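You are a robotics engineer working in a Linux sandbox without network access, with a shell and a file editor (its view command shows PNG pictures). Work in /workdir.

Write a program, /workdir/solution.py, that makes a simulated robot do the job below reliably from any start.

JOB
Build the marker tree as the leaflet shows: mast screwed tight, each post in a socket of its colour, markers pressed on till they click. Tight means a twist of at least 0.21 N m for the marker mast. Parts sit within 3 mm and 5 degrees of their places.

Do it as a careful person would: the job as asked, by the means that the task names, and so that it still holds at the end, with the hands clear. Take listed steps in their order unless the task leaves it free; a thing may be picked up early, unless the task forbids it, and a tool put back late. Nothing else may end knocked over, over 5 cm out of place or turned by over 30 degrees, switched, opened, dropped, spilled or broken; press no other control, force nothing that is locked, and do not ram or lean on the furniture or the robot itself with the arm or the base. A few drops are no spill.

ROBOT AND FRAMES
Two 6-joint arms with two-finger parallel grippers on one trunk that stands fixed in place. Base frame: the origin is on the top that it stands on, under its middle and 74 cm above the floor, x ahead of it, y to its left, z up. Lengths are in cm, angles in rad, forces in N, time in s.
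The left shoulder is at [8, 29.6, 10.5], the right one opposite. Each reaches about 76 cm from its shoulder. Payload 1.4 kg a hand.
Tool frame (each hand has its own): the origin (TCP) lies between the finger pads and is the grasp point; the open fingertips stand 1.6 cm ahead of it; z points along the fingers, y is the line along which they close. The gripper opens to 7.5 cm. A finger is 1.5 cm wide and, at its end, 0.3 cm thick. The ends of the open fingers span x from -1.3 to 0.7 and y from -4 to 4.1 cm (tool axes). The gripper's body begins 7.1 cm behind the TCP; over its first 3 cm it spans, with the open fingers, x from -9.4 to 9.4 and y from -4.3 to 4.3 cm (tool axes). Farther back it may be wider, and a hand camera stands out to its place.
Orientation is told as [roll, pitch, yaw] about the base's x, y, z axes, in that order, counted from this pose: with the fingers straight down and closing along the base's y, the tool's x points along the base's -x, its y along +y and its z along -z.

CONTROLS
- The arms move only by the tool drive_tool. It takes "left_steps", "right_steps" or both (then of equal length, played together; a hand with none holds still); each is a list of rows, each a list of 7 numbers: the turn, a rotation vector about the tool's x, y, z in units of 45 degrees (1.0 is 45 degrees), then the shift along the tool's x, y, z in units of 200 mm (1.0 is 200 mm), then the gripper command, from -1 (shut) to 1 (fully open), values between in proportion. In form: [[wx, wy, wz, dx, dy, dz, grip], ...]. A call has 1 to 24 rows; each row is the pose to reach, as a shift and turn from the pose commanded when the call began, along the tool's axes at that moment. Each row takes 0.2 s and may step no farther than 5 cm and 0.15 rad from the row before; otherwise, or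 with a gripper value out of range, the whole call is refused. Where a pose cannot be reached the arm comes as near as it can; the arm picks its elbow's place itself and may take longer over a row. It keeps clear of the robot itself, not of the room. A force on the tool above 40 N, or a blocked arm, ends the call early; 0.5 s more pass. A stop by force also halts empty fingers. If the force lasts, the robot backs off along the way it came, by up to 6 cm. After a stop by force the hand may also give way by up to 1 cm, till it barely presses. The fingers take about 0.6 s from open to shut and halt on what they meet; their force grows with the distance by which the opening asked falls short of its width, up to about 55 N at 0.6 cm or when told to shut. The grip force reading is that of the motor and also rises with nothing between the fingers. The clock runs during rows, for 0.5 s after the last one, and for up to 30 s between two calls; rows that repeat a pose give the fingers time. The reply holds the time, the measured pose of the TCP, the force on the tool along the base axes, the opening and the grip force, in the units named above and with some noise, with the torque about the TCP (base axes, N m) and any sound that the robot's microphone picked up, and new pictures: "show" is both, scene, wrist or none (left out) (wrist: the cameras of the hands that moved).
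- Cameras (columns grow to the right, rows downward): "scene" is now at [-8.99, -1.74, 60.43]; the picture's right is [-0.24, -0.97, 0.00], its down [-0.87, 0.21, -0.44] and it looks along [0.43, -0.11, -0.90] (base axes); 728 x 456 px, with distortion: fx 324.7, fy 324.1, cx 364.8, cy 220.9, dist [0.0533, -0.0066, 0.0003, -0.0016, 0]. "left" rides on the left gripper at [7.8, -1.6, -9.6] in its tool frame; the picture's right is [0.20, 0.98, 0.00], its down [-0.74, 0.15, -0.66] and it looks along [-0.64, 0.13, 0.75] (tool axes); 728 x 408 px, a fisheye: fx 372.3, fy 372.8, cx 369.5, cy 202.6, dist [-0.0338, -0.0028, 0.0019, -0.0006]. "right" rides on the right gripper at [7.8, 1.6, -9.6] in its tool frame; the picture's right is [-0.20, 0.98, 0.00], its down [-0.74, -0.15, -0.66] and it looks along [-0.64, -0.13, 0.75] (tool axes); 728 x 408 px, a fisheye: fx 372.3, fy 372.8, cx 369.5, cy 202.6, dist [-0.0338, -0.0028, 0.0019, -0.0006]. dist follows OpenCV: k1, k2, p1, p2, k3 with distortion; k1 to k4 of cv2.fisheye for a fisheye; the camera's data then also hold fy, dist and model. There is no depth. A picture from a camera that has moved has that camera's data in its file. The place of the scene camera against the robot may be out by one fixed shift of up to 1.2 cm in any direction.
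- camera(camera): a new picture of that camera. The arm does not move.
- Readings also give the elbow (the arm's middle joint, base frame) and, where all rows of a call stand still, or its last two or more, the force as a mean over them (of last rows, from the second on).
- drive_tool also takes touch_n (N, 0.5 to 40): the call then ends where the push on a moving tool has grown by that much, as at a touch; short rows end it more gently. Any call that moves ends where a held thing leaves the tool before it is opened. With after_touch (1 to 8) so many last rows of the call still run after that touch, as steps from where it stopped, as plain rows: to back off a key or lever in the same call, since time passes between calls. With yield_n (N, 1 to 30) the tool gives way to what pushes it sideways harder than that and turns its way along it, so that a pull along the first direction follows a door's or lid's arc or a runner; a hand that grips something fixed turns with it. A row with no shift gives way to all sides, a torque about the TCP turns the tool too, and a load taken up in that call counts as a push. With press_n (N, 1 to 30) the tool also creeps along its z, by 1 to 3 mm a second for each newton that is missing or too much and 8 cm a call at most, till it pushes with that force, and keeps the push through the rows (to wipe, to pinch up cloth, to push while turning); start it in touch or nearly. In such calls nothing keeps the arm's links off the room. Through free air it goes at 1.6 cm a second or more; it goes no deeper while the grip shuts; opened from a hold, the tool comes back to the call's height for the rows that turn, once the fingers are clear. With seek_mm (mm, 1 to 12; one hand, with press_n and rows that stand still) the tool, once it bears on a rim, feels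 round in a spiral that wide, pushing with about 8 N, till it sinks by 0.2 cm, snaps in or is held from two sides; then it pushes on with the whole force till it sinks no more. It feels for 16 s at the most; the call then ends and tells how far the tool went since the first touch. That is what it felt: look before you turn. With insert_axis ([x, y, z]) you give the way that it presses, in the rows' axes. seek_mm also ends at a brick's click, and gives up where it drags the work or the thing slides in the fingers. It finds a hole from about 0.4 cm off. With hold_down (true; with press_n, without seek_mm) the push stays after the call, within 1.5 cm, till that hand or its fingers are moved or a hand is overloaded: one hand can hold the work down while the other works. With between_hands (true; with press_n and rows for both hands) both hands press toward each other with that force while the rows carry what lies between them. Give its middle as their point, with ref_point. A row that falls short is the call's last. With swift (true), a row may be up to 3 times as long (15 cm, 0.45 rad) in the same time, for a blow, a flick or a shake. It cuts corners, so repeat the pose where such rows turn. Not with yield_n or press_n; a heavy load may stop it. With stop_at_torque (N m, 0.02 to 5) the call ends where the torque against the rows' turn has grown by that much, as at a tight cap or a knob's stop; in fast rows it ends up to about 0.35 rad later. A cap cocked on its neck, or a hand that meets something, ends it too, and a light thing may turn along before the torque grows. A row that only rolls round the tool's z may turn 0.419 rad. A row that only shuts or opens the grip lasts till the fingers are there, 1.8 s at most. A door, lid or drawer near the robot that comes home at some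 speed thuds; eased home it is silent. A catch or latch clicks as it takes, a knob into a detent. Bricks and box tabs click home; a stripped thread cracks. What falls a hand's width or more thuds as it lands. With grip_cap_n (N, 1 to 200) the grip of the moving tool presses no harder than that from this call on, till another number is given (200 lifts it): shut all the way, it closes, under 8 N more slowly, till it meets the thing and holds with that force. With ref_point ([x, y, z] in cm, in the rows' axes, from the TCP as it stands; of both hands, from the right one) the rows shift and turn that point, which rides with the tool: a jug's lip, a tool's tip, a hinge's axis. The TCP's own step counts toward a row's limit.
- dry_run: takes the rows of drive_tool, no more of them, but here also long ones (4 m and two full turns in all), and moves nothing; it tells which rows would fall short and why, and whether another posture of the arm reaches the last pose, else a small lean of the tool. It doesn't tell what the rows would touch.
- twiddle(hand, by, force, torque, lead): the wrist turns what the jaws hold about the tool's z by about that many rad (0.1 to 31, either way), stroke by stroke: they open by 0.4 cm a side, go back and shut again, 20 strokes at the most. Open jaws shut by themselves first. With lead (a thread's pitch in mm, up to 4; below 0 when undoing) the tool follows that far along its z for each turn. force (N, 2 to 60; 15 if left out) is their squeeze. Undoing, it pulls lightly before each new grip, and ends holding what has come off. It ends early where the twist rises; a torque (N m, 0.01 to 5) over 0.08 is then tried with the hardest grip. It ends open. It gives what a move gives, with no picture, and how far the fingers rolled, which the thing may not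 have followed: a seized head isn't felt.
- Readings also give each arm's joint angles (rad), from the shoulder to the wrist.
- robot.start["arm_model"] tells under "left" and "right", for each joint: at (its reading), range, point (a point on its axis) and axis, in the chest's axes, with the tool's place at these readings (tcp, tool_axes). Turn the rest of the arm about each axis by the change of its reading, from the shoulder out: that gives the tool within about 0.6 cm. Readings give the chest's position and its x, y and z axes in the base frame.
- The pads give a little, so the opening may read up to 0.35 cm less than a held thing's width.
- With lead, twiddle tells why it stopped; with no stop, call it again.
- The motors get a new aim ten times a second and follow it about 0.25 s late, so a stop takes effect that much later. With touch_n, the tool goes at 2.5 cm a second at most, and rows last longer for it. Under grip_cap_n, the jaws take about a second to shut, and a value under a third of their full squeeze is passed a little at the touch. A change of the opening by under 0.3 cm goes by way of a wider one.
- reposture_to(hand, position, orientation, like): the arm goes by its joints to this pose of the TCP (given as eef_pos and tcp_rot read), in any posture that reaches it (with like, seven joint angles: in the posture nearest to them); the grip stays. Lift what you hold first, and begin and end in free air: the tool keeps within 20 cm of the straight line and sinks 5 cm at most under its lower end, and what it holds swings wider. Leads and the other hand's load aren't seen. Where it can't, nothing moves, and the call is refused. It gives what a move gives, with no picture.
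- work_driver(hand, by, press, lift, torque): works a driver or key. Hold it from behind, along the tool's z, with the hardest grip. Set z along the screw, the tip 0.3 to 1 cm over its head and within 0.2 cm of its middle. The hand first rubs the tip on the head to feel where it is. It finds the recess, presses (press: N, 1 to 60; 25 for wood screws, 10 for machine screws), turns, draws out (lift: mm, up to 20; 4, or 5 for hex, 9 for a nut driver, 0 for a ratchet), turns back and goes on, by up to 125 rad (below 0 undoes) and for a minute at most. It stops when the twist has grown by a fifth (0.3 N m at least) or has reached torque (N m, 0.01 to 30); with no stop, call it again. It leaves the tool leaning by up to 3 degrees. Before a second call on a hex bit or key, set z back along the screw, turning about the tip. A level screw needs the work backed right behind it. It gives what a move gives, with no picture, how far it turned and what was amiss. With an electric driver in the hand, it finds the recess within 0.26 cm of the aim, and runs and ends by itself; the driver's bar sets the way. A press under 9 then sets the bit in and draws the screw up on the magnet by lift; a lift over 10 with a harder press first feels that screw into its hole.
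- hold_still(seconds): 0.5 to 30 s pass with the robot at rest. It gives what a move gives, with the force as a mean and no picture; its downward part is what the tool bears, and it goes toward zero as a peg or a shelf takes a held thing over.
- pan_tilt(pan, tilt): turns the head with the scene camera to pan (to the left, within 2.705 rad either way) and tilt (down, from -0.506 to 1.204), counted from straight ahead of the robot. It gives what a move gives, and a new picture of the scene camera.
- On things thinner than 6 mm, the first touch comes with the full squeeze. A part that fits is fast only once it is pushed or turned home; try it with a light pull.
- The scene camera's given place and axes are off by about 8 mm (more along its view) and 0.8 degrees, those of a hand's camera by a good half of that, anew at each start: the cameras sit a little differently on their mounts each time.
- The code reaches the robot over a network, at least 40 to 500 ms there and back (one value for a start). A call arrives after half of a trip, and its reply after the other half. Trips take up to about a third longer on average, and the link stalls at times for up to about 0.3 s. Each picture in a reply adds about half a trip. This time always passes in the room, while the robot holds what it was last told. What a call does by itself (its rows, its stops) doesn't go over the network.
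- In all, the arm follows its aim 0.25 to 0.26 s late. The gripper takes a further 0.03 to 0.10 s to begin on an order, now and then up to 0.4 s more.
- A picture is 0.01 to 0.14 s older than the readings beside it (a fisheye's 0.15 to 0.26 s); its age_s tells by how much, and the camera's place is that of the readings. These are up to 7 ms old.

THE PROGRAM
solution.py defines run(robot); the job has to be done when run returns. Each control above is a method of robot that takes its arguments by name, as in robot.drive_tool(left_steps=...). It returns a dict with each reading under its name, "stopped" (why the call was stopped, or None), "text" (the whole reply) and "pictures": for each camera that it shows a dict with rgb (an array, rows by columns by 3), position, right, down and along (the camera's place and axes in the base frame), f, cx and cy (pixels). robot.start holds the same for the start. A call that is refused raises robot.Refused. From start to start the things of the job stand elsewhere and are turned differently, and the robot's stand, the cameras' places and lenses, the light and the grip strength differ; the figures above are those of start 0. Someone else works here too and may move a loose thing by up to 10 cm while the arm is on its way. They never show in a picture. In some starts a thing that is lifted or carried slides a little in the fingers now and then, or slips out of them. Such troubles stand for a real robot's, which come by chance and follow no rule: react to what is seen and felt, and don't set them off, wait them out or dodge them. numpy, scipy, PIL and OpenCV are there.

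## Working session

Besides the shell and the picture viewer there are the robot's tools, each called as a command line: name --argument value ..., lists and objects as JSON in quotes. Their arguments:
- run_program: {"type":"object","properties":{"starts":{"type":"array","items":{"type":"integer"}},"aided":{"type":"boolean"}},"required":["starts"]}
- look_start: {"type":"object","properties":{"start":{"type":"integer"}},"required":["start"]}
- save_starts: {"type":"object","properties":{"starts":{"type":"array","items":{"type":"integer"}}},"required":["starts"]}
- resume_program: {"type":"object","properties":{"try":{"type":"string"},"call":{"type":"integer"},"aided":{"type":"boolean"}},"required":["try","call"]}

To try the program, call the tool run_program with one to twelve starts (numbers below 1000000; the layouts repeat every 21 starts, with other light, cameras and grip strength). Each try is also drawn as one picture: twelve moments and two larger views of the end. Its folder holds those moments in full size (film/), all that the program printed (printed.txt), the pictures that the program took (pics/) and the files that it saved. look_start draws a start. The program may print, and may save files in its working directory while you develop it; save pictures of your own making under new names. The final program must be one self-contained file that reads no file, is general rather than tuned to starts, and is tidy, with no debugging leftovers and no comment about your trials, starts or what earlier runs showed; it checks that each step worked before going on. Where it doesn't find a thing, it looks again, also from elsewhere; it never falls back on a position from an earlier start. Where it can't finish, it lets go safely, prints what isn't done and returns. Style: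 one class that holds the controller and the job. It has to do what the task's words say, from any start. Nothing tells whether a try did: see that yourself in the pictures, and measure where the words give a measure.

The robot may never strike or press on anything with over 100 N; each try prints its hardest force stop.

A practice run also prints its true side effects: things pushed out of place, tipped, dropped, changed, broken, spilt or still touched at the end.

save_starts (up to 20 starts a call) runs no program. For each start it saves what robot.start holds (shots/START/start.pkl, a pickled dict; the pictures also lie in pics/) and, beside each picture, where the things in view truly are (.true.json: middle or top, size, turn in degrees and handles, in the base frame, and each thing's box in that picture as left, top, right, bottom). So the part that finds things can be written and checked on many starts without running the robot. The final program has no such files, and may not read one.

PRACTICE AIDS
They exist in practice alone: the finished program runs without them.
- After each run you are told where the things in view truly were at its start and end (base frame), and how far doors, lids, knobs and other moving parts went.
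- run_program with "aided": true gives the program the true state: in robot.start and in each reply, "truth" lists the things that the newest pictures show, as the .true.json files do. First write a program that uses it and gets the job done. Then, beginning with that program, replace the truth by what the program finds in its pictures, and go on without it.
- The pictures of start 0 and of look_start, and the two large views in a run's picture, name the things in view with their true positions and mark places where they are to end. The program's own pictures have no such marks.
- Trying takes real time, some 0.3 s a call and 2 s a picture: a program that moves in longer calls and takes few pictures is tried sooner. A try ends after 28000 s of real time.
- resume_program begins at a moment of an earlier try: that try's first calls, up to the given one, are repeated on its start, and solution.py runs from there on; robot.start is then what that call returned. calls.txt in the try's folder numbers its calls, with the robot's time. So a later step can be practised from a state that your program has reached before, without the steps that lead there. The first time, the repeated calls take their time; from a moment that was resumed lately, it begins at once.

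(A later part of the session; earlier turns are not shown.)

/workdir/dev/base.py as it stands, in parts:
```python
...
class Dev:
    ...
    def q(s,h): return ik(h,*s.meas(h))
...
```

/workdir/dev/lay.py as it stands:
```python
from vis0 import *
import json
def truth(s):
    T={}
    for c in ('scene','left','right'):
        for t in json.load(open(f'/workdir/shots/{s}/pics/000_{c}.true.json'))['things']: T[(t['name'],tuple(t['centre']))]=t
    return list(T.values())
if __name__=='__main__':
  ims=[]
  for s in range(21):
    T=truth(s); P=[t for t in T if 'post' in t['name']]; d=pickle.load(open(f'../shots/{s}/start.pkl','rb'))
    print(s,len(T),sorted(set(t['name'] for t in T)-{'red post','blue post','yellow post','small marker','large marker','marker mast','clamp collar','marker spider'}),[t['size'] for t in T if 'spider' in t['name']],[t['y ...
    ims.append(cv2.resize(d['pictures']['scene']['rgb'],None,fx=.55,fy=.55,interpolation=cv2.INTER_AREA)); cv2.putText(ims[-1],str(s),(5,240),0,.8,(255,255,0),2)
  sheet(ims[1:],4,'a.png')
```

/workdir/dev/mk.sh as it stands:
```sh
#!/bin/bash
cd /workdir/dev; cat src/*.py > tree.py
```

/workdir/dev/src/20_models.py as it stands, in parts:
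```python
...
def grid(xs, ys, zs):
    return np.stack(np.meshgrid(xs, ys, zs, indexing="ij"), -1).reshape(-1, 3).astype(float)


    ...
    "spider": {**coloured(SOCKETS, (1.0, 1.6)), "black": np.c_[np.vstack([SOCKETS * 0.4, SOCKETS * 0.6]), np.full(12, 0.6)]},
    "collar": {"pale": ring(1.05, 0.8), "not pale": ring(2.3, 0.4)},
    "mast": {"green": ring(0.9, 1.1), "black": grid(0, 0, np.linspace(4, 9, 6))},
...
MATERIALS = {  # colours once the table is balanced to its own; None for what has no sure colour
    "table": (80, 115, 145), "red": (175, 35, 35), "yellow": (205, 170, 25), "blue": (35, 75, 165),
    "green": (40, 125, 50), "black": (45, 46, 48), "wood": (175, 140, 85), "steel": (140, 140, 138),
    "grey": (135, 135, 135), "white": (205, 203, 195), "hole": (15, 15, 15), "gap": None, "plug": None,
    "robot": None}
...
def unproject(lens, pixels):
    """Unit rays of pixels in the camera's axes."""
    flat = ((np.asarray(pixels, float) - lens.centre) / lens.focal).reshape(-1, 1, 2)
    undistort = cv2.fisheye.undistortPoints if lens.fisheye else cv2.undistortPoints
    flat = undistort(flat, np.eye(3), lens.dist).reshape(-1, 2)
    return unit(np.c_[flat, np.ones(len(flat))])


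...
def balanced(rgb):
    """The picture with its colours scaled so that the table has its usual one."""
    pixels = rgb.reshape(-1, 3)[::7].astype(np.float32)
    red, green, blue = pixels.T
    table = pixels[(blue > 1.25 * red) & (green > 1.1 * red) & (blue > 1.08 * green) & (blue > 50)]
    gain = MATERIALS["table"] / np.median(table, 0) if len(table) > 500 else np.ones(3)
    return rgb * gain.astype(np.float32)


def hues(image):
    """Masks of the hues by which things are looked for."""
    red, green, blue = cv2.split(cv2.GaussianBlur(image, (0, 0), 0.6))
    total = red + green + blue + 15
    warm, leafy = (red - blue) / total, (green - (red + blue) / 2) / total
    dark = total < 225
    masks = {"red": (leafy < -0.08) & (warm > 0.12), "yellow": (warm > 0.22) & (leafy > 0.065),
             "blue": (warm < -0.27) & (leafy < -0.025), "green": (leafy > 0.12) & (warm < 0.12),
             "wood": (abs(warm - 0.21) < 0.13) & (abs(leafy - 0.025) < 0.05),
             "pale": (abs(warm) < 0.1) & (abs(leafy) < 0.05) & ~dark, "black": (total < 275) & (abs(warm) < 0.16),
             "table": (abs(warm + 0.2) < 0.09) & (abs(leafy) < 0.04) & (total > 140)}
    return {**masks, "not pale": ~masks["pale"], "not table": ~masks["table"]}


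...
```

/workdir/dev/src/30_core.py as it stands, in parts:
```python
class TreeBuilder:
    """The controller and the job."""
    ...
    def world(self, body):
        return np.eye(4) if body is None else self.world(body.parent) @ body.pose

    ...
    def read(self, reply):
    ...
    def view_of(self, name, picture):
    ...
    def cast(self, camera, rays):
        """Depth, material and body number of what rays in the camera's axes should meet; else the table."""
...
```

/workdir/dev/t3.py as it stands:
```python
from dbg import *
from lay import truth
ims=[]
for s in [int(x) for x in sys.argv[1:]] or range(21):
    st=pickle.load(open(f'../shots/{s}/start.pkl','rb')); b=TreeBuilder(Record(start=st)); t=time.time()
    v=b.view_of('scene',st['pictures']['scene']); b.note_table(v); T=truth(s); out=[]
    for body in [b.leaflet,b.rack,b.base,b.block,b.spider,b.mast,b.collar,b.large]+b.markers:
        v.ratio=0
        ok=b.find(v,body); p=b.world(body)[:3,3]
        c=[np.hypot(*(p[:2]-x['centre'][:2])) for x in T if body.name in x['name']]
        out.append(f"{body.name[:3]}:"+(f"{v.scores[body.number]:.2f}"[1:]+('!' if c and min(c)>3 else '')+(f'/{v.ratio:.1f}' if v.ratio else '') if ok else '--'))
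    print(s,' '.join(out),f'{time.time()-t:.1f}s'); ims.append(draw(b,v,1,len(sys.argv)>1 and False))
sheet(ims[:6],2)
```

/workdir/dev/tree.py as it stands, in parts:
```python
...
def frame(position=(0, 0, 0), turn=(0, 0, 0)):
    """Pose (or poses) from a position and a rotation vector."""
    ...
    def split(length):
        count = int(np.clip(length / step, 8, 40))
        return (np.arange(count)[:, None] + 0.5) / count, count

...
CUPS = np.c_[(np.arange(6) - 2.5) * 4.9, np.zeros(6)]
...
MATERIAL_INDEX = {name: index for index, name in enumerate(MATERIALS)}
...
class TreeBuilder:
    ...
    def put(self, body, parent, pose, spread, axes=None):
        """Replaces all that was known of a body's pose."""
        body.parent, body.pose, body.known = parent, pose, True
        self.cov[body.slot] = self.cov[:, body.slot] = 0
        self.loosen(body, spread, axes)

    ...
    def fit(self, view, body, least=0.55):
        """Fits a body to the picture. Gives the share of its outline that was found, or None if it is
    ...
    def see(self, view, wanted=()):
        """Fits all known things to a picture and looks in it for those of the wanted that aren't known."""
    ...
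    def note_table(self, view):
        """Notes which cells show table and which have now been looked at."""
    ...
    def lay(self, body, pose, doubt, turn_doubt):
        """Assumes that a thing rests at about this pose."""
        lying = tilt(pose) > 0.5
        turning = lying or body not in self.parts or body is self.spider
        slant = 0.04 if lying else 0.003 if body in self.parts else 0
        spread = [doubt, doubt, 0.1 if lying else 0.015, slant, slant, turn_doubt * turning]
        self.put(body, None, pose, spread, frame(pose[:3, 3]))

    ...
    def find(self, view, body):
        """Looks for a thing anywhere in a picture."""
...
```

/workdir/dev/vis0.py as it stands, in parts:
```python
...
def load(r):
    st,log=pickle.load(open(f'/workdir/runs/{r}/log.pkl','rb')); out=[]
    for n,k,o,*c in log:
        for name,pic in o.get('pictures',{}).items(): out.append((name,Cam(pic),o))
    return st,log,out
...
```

View /workdir/dev/a.png

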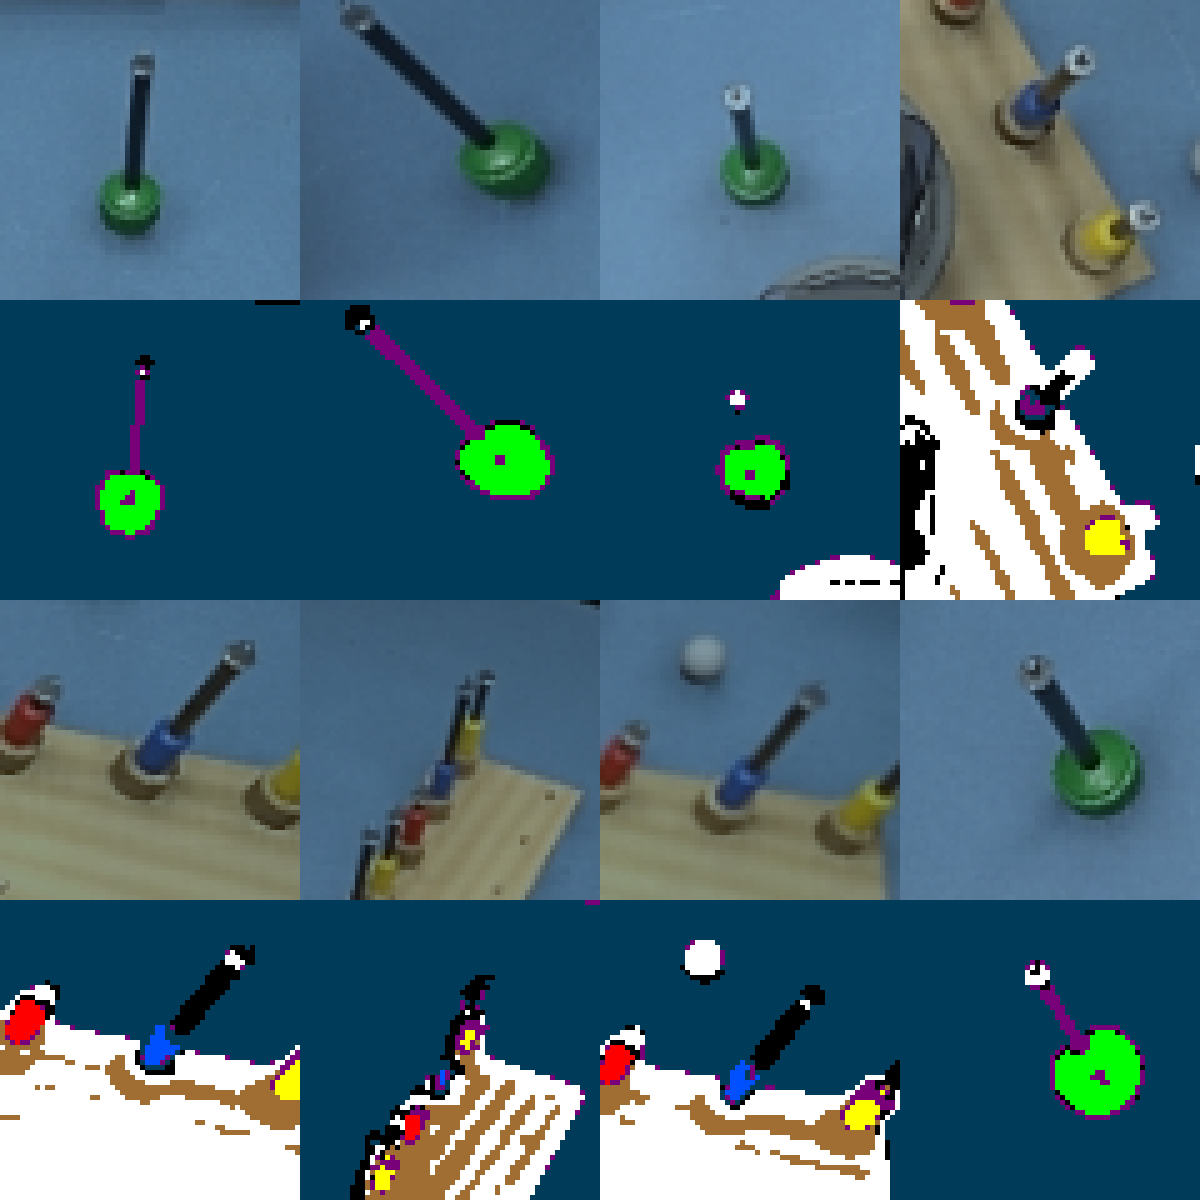

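```bash
cd /workdir/dev; cat > t5.py <<'E'
from dbg import *
from lay import truth
from collections import defaultdict
S={k:defaultdict(list) for k in ('scene','wrist')}
def stats(b,v,key):
    W,H=v.lens.size; px=grid(np.arange(H),np.arange(W),0)[:,1::-1]; _,m,o=b.cast(v.camera,unproject(v.lens,px)); m=m.reshape(H,W); o=o.reshape(H,W)
    im=cv2.GaussianBlur(v.image,(0,0),.6); tab=hues(v.image)['table'].astype(np.float32); tot=im.sum(2)
    loc=(cv2.GaussianBlur(tot*tab,(0,0),15)+1e-3*340)/(cv2.GaussianBlur(tab,(0,0),15)+1e-3)
    for body in b.bodies:
        if v.scores.get(body.number,0)<.7: continue
        for name,i in MATERIAL_INDEX.items():
            k=cv2.erode(((m==i)&(o==body.number)).astype(np.uint8),np.ones((2,2) if key=='scene' else (4,4)))>0
            if k.sum()>3 and name not in('robot','hole','gap','plug'):
                c=im[k]; t=c.sum(1)+15; S[key][body.name.split()[-1]+' '+name].append(np.median(np.c_[(c[:,0]-c[:,2])/t,(c[:,1]-(c[:,0]+c[:,2])/2)/t,c.sum(1)/loc[k]],0))
    c=im[tab>0]; t=c.sum(1)+15; X=np.c_[(c[:,0]-c[:,2])/t,(c[:,1]-(c[:,0]+c[:,2])/2)/t,c.sum(1)/loc[tab>0]]; S[key]['table']+=list(X[::len(X)//200+1])
for s in range(21):
    st=pickle.load(open(f'../shots/{s}/start.pkl','rb')); b=TreeBuilder(Record(start=st)); T=truth(s)
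    v=b.view_of('scene',st['pictures']['scene']); b.note_table(v)
    P=[t for t in T if 'post' in t['name']]; c=np.mean([t['centre'] for t in P],0)*[1,1,0]
    if len(P)<6: continue
    b.lay(b.rack,frame(c,(0,0,np.radians(P[0]['yaw']))),.05,.005)
    for post,cup in zip(b.posts,CUPS): b.put(post,b.rack,frame((*cup,.7)),[.02]*3+[.01,.01,0])
    b.see(v)
    for body in (b.leaflet,b.base,b.spider): b.find(v,body)
    free=[b.mast,b.collar,b.large]+b.markers
    for t in T:
        for body in free:
            if body.name in t['name'] and t['tilt']==0: b.lay(body,frame(t['centre'][:2]+[t['foot_top_z'][0]]),.1,0); b.fit(v,body); free=[x for x in free if x is not body]; break
    stats(b,v,'scene')
    for h in ('left','right'):
        v=b.see(b.view_of(h,st['pictures'][h])); stats(b,v,'wrist')
for key in S:
    for k,x in sorted(S[key].items()):
        x=np.array(x); print(key,f'{k:16s}',len(x),' | '.join(' '.join(f'{y:5.2f}' for y in np.percentile(x[:,j],[3,50,97])) for j in range(3)))
E
OMP_NUM_THREADS=1 python t5.py
```

```text
scene base black       13 -0.08 -0.06 -0.04 |  0.01  0.01  0.01 |  0.62  0.74  0.90
scene base steel       18 -0.08 -0.06 -0.05 |  0.01  0.01  0.01 |  1.09  1.19  1.35
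scene collar white     13 -0.07 -0.05 -0.04 |  0.01  0.01  0.02 |  1.37  1.60  1.74
scene leaflet white    17 -0.06 -0.03 -0.03 |  0.01  0.01  0.02 |  1.55  1.61  1.71
scene marker grey      113 -0.09 -0.07 -0.05 |  0.01  0.01  0.01 |  1.10  1.18  1.29
scene mast black       13 -0.25 -0.21 -0.18 | -0.00  0.01  0.06 |  0.24  0.37  0.41
scene mast green       12 -0.10 -0.08 -0.07 |  0.16  0.17  0.20 |  0.58  0.60  0.63
scene mast steel       13 -0.13 -0.09 -0.07 |  0.01  0.01  0.01 |  0.65  0.89  1.29
scene post black       67 -0.17 -0.04  0.16 |  0.00  0.01  0.06 |  0.31  0.41  0.56
scene post blue        35 -0.29 -0.27 -0.19 | -0.05 -0.04 -0.03 |  0.55  0.59  0.64
scene post red         37  0.28  0.33  0.43 | -0.15 -0.12 -0.09 |  0.43  0.49  0.55
scene post steel       95 -0.14 -0.09 -0.02 | -0.00  0.01  0.01 |  0.67  0.79  1.17
scene post yellow      32  0.20  0.28  0.32 |  0.09  0.11  0.13 |  0.75  0.86  0.95
scene rack wood        20  0.06  0.09  0.11 |  0.03  0.03  0.04 |  1.16  1.20  1.23
scene spider black     20 -0.09 -0.08 -0.06 |  0.00  0.00  0.01 |  0.47  0.55  0.58
scene spider blue      20 -0.41 -0.37 -0.33 | -0.06 -0.05 -0.04 |  0.48  0.60  0.77
scene spider red       20  0.19  0.25  0.30 | -0.16 -0.14 -0.11 |  0.39  0.52  0.67
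scene spider yellow    20  0.13  0.22  0.25 |  0.10  0.11  0.13 |  0.59  0.84  1.07
scene table            4000 -0.20 -0.18 -0.12 | -0.01  0.01  0.01 |  0.76  1.01  1.08
wrist base steel       1 -0.08 -0.08 -0.08 |  0.01  0.01  0.01 |  0.97  0.97  0.97
wrist collar white     5 -0.08 -0.04 -0.03 |  0.01  0.01  0.01 |  1.48  1.64  1.78
wrist fingers black    37 -0.10 -0.08 -0.05 |  0.01  0.01  0.01 |  0.28  0.36  0.44
wrist marker grey      33 -0.08 -0.06 -0.05 |  0.01  0.01  0.01 |  1.01  1.20  1.37
wrist mast black       4 -0.19 -0.16 -0.02 |  0.00  0.01  0.01 |  0.22  0.26  0.31
wrist mast green       6 -0.12 -0.07 -0.05 |  0.17  0.20  0.23 |  0.37  0.54  0.61
wrist mast steel       1 -0.06 -0.06 -0.06 |  0.01  0.01  0.01 |  0.67  0.67  0.67
wrist post black       19 -0.15 -0.08  0.06 | -0.00  0.01  0.01 |  0.19  0.27  0.33
wrist post blue        10 -0.36 -0.34 -0.32 | -0.06 -0.05 -0.05 |  0.50  0.55  0.75
wrist post red         8  0.35  0.39  0.44 | -0.19 -0.17 -0.16 |  0.42  0.44  0.47
wrist post steel       11 -0.09 -0.06 -0.05 |  0.01  0.01  0.02 |  0.59  0.70  1.21
wrist post yellow      8  0.32  0.35  0.39 |  0.12  0.13  0.14 |  0.61  0.74  0.87
wrist rack wood        10  0.05  0.10  0.11 |  0.03  0.03  0.04 |  1.08  1.20  1.31
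wrist spider black     8 -0.07 -0.06 -0.05 |  0.00  0.01  0.01 |  0.50  0.61  0.69
wrist spider blue      6 -0.41 -0.37 -0.33 | -0.06 -0.06 -0.05 |  0.77  0.88  1.04
wrist spider red       7  0.25  0.29  0.37 | -0.18 -0.15 -0.12 |  0.63  0.78  0.89
wrist spider yellow    7  0.20  0.29  0.34 |  0.11  0.14  0.15 |  0.76  1.19  1.22
wrist table            8000 -0.19 -0.18 -0.16 |  0.00  0.01  0.01 |  0.85  1.00  1.05
```

```bash
cd /workdir/dev; python - <<'E'
s=open('src/20_models.py').read()
a=s.index('    "table": (80, 115, 145)'); b=s.index('MATERIAL_INDEX')
s=s[:a]+'''    "table": (88, 113, 132), "red": (135, 42, 38), "yellow": (165, 140, 38), "blue": (46, 68, 130),
    "green": (48, 95, 54), "black": (48, 48, 48), "wood": (163, 140, 100), "steel": (132, 132, 132),
    "grey": (132, 132, 132), "white": (180, 180, 178), "hole": (15, 15, 15), "gap": None, "plug": None,
    "robot": None}
'''+s[b:]
a=s.index('    dark = total < 225'); b=s.index('    return {**masks')
s=s[:a]+'''    bluish = (abs(warm + 0.125) < 0.055) & (abs(leafy - 0.005) < 0.025) & (total > 150)
    sums = cv2.blur(np.dstack([total * bluish, bluish]).astype(np.float32), (41, 41))
    light = total * (sums[..., 1] + 0.01) / (sums[..., 0] + 0.01 * sum(MATERIALS["table"]))
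    masks = {"red": (leafy < -0.06) & (warm > 0.15), "yellow": (leafy > 0.06) & (warm > 0.15),
             "blue": (leafy < -0.02) & (warm < -0.1), "green": (leafy > 0.11) & (warm < 0.1),
             "wood": (abs(warm - 0.17) < 0.09) & (abs(leafy - 0.03) < 0.03),
             "pale": (abs(warm) < 0.065) & (abs(leafy) < 0.03) & (light > 0.82),
             "black": (light < 0.75) & (abs(leafy) < 0.06), "table": bluish & (light > 0.6)}
'''+s[b:]
s=s.replace('''    return {**masks, "not pale": ~masks["pale"], "not table": ~masks["table"]}''','''    return {**masks, "not table": ~masks["table"], "ground": masks["table"] | masks["wood"]}''')
s=s.replace('"not pale"','"ground"')
s=s.replace("(blue > 1.25 * red) & (green > 1.1 * red) & (blue > 1.08 * green)","(blue > 1.22 * red) & (green > 1.08 * red) & (blue > 1.05 * green)")
open('src/20_models.py','w').write(s)
E
./mk.sh; sed -i 's/f"{v.scores\[body.number\]:.2f}"\[1:\]/f"{int(v.scores[body.number]*99)}"/' t3.py; cat >> t3.py <<'E'
E
python - <<'E'
s=open('/workdir/dev/t3.py').read()
s=s.replace("    print(s,' '.join(out)","""    miss=[(x['name'][:8],x['centre'][:2]) for x in T if 'post' not in x['name'] and 'leaf' not in x['name'] and not any(q.known and q.name in x['name'] and np.hypot(*(b.world(q)[:2,3]-x['centre'][:2]))<3 for q in b.parts)]
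    print(s,' '.join(o for o in out if '--' not in o or o[:3] in ('lea','rac','bas','blo')),'MISS',miss,end=' '); out=[]
    print(' '.join(out)""")
open('/workdir/dev/t3.py','w').write(s)
E
rm -f a.png; OMP_NUM_THREADS=1 python t3.py; python - <<'E'
import pickle,numpy as np
for s in range(21):
    d=pickle.load(open(f'/workdir/shots/{s}/start.pkl','rb')); o=[]
    for c in ('scene','left','right'):
        p=d['pictures'][c]['rgb'].reshape(-1,3)[::7].astype(float); r,g,b=p.T; m=(b>1.15*r)&(g>1.05*r)&(b>1.02*g)&(b>50); t=np.median(p[m],0); o.append(f'{t[2]/t[0]:.2f},{t[1]/t[0]:.2f},{t[2]/t[1]:.2f},{t[2]:3.0f}')
    print(o,end=' ' if s%2==0 else '\n')
E
```

```text
0 lea:72 rac:61 bas:97 blo:99 spi:97 col:99/1.9 lar:99/1.4 sma:99/1.4 sma:99/1.5 sma:99/1.4 sma:99/1.5 sma:99/1.4 sma:99/1.4 MISS [('marker m', [-6.3, 5.3])]  4.2s
1 lea:99 rac:89 bas:93 blo:99 spi:99 mas:98 col:73/1.7 lar:99/1.5 sma:99/1.4 sma:99/1.5 sma:99/1.5 sma:99/1.4 sma:79/1.3 MISS [('small ma', [16.9, -32.5])]  4.1s
2 lea:80 rac:78 bas:79 blo:99 spi:97 col:99/1.7 lar:99/1.3 sma:99/1.3 sma:99/1.3 sma:99/1.3 sma:99/1.3 sma:99/1.2 MISS [('marker m', [-12.3, -2.9]), ('small ma', [69.2, -30.8])]  3.9s
3 lea:80 rac:86 bas:83 blo:-- spi:94 col:77/1.5 sma:99/1.2 sma:99/1.2 sma:99/1.3 sma:99/1.4 sma:99/1.4 MISS [('marker m', [25.3, 44.8]), ('large ma', [47.1, 50.3])]  4.1s
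4 lea:92 rac:87 bas:89 blo:99 spi:95 col:81/1.4 lar:63!/1.4 sma:99/1.2 sma:99/1.3 sma:99/1.3 sma:99/1.3 sma:99/1.3 MISS [('marker m', [13.9, 40.1]), ('small ma', [34.3, -49.3]), ('large ma', [23.8, 40.5])]  4.2s
5 lea:99 rac:93 bas:88 blo:99 spi:98 mas:98 col:82/1.8 lar:99/1.3 sma:99/1.4 sma:99/1.4 sma:99/1.4 sma:99/1.4 MISS [('small ma', [13.5, -29.1])]  4.1s
6 lea:84 rac:87 bas:81 blo:61 spi:88 mas:91 col:71/1.6 lar:87/1.3 sma:99/1.3 sma:99/1.1 sma:99/1.3 sma:99/1.4 sma:99/1.5 sma:87/1.3 MISS []  4.1s
7 lea:95 rac:89 bas:98 blo:99 spi:93 mas:99 col:88/1.9 lar:99/1.2 sma:99/1.3 sma:99/1.3 sma:99/1.3 sma:99/1.1 sma:99/1.5 MISS [('small ma', [33.1, -52.4])]  4.1s
8 lea:84 rac:89 bas:98 blo:-- spi:97 mas:96 col:73/1.7 lar:99/1.3 sma:99/1.2 sma:99/1.4 sma:99/1.3 sma:99/1.3 sma:99/1.6 sma:99/1.4 MISS []  4.4s
9 lea:96 rac:86 bas:99 blo:99 spi:95 mas:99 col:71/1.9 lar:99/1.3 sma:99/1.3 sma:99/1.4 sma:99/1.4 sma:99/1.5 sma:99/1.3 MISS [('small ma', [16.5, -54.3])]  4.1s
10 lea:96 rac:89 bas:98 blo:-- spi:97 col:79!/0.9 sma:99/1.4 sma:99/1.4 sma:99/1.3 sma:99/1.3 sma:99/1.5 sma:87/1.4 MISS [('clamp co', [26.8, 53.7]), ('marker m', [22.7, 46.4]), ('large ma', [15.0, 43.9])]  4.3s
11 lea:73 rac:86 bas:83 blo:93 spi:91 mas:99 col:71/1.8 lar:99/1.3 sma:99/1.3 sma:99/1.3 sma:99/1.3 sma:99/1.3 sma:99/1.3 sma:99/1.2 MISS []  4.4s
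12 lea:99 rac:87 bas:99 blo:-- spi:93 col:64/1.5 lar:88/1.2 sma:99/1.3 sma:99/1.4 sma:99/1.3 sma:99/1.4 sma:99/1.2 sma:99/1.3 MISS [('marker m', [26.2, 50.5])]  4.2s
13 lea:87 rac:80 bas:96 blo:77 spi:94 mas:82 col:69/1.7 lar:99/1.3 sma:99/1.4 sma:99/1.3 sma:99/1.4 sma:99/1.4 sma:99/1.4 sma:99/1.3 MISS []  4.2s
14 lea:67 rac:75 bas:95 blo:96 spi:94 mas:97 lar:99/1.2 sma:99/1.3 sma:99/1.3 sma:99/1.3 sma:99/1.2 sma:99/1.3 sma:73/1.6 MISS [('clamp co', [14.8, -31.9])]  4.1s
15 lea:81 rac:84 bas:99 blo:72 spi:98 col:67/1.9 sma:99/1.3 sma:99/1.2 sma:99/1.4 sma:99/1.2 sma:99/1.3 MISS [('marker m', [58.8, 52.2]), ('large ma', [60.6, 32.2])]  4.0s
16 lea:68! rac:65 bas:92 blo:99 spi:67 mas:99 col:96/1.7 lar:71/1.4 sma:99!/1.4 sma:99/1.4 sma:99!/1.3 sma:71!/1.0 MISS [('small ma', [18.8, -46.1]), ('small ma', [30.9, -29.9]), ('small ma', [12.0, -66.7]), ('small ma', [36.7, -52.8])]  4.2s
17 lea:79 rac:75 bas:99 blo:99 spi:87 mas:92 col:74/1.5 lar:99/1.3 sma:99/1.3 sma:99/1.3 sma:99/1.4 sma:99/1.1 sma:99/1.3 sma:99/1.2 MISS []  4.2s
18 lea:99 rac:84 bas:99 blo:99 spi:95 mas:94 col:71/1.6 lar:99/1.4 sma:99/1.3 sma:99/1.3 sma:99/1.4 sma:99/1.4 sma:99/1.4 sma:99/1.2 MISS []  4.2s
19 lea:99 rac:85 bas:99 blo:99 spi:96 mas:99 col:69/1.7 lar:99/1.3 sma:99/1.3 sma:99/1.4 sma:99/1.3 sma:92/1.3 MISS [('small ma', [32.0, -48.9]), ('small ma', [20.3, -41.7])]  4.6s
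20 lea:84 rac:93 bas:78 blo:77 spi:98 col:80/1.7 lar:92/1.3 sma:99/1.2 sma:99/1.4 sma:99/1.3 sma:99/1.3 sma:99/1.2 sma:99/1.3 MISS [('marker m', [65.7, 41.7])]  4.1s
['1.51,1.25,1.20,131', '1.59,1.29,1.23,124', '1.54,1.28,1.20,149'] ['1.58,1.32,1.20,155', '1.46,1.27,1.15,136', '1.48,1.28,1.15,120']
['1.56,1.32,1.18,162', '1.59,1.32,1.21,145', '1.62,1.36,1.19,190'] ['1.65,1.31,1.26,183', '1.57,1.29,1.22,179', '1.69,1.33,1.27, 93']
['1.75,1.39,1.26,185', '1.58,1.32,1.20,158', '1.73,1.36,1.27,138'] ['1.61,1.31,1.23,158', '1.58,1.30,1.21,125', '1.66,1.33,1.24,144']
['1.43,1.22,1.18,208', '1.48,1.27,1.17,194', '1.53,1.30,1.18,185'] ['1.45,1.25,1.16,181', '1.57,1.33,1.19,159', '1.44,1.24,1.16,145']
['1.52,1.25,1.22,160', '1.65,1.33,1.25,157', '1.70,1.33,1.28,139'] ['1.51,1.28,1.18,156', '1.64,1.34,1.23,184', '1.55,1.27,1.21,170']
['1.41,1.21,1.16,178', '1.46,1.25,1.17,186', '1.61,1.26,1.27,140'] ['1.50,1.29,1.17,162', '1.58,1.30,1.22,128', '1.70,1.38,1.23,180']
['1.41,1.22,1.16,189', '1.36,1.20,1.13,196', '1.42,1.25,1.14,155'] ['1.44,1.24,1.16,141', '1.54,1.31,1.17,109', '1.57,1.34,1.18,201']
['1.55,1.29,1.20,186', '1.46,1.24,1.18,133', '1.45,1.23,1.17,162'] ['1.48,1.26,1.18,138', '1.49,1.27,1.17,152', '1.41,1.21,1.17, 89']
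['1.39,1.24,1.12,157', '1.48,1.27,1.16,149', '1.35,1.20,1.13,138'] ['1.35,1.16,1.17,191', '1.56,1.27,1.23,170', '1.47,1.24,1.19,206']
['1.53,1.29,1.19,181', '1.64,1.34,1.23,161', '1.52,1.26,1.21,140'] ['1.42,1.25,1.14,161', '1.52,1.29,1.18,143', '1.59,1.32,1.21, 94']
['1.54,1.28,1.20,172', '1.40,1.22,1.15,153', '1.54,1.28,1.20,100'] 
```

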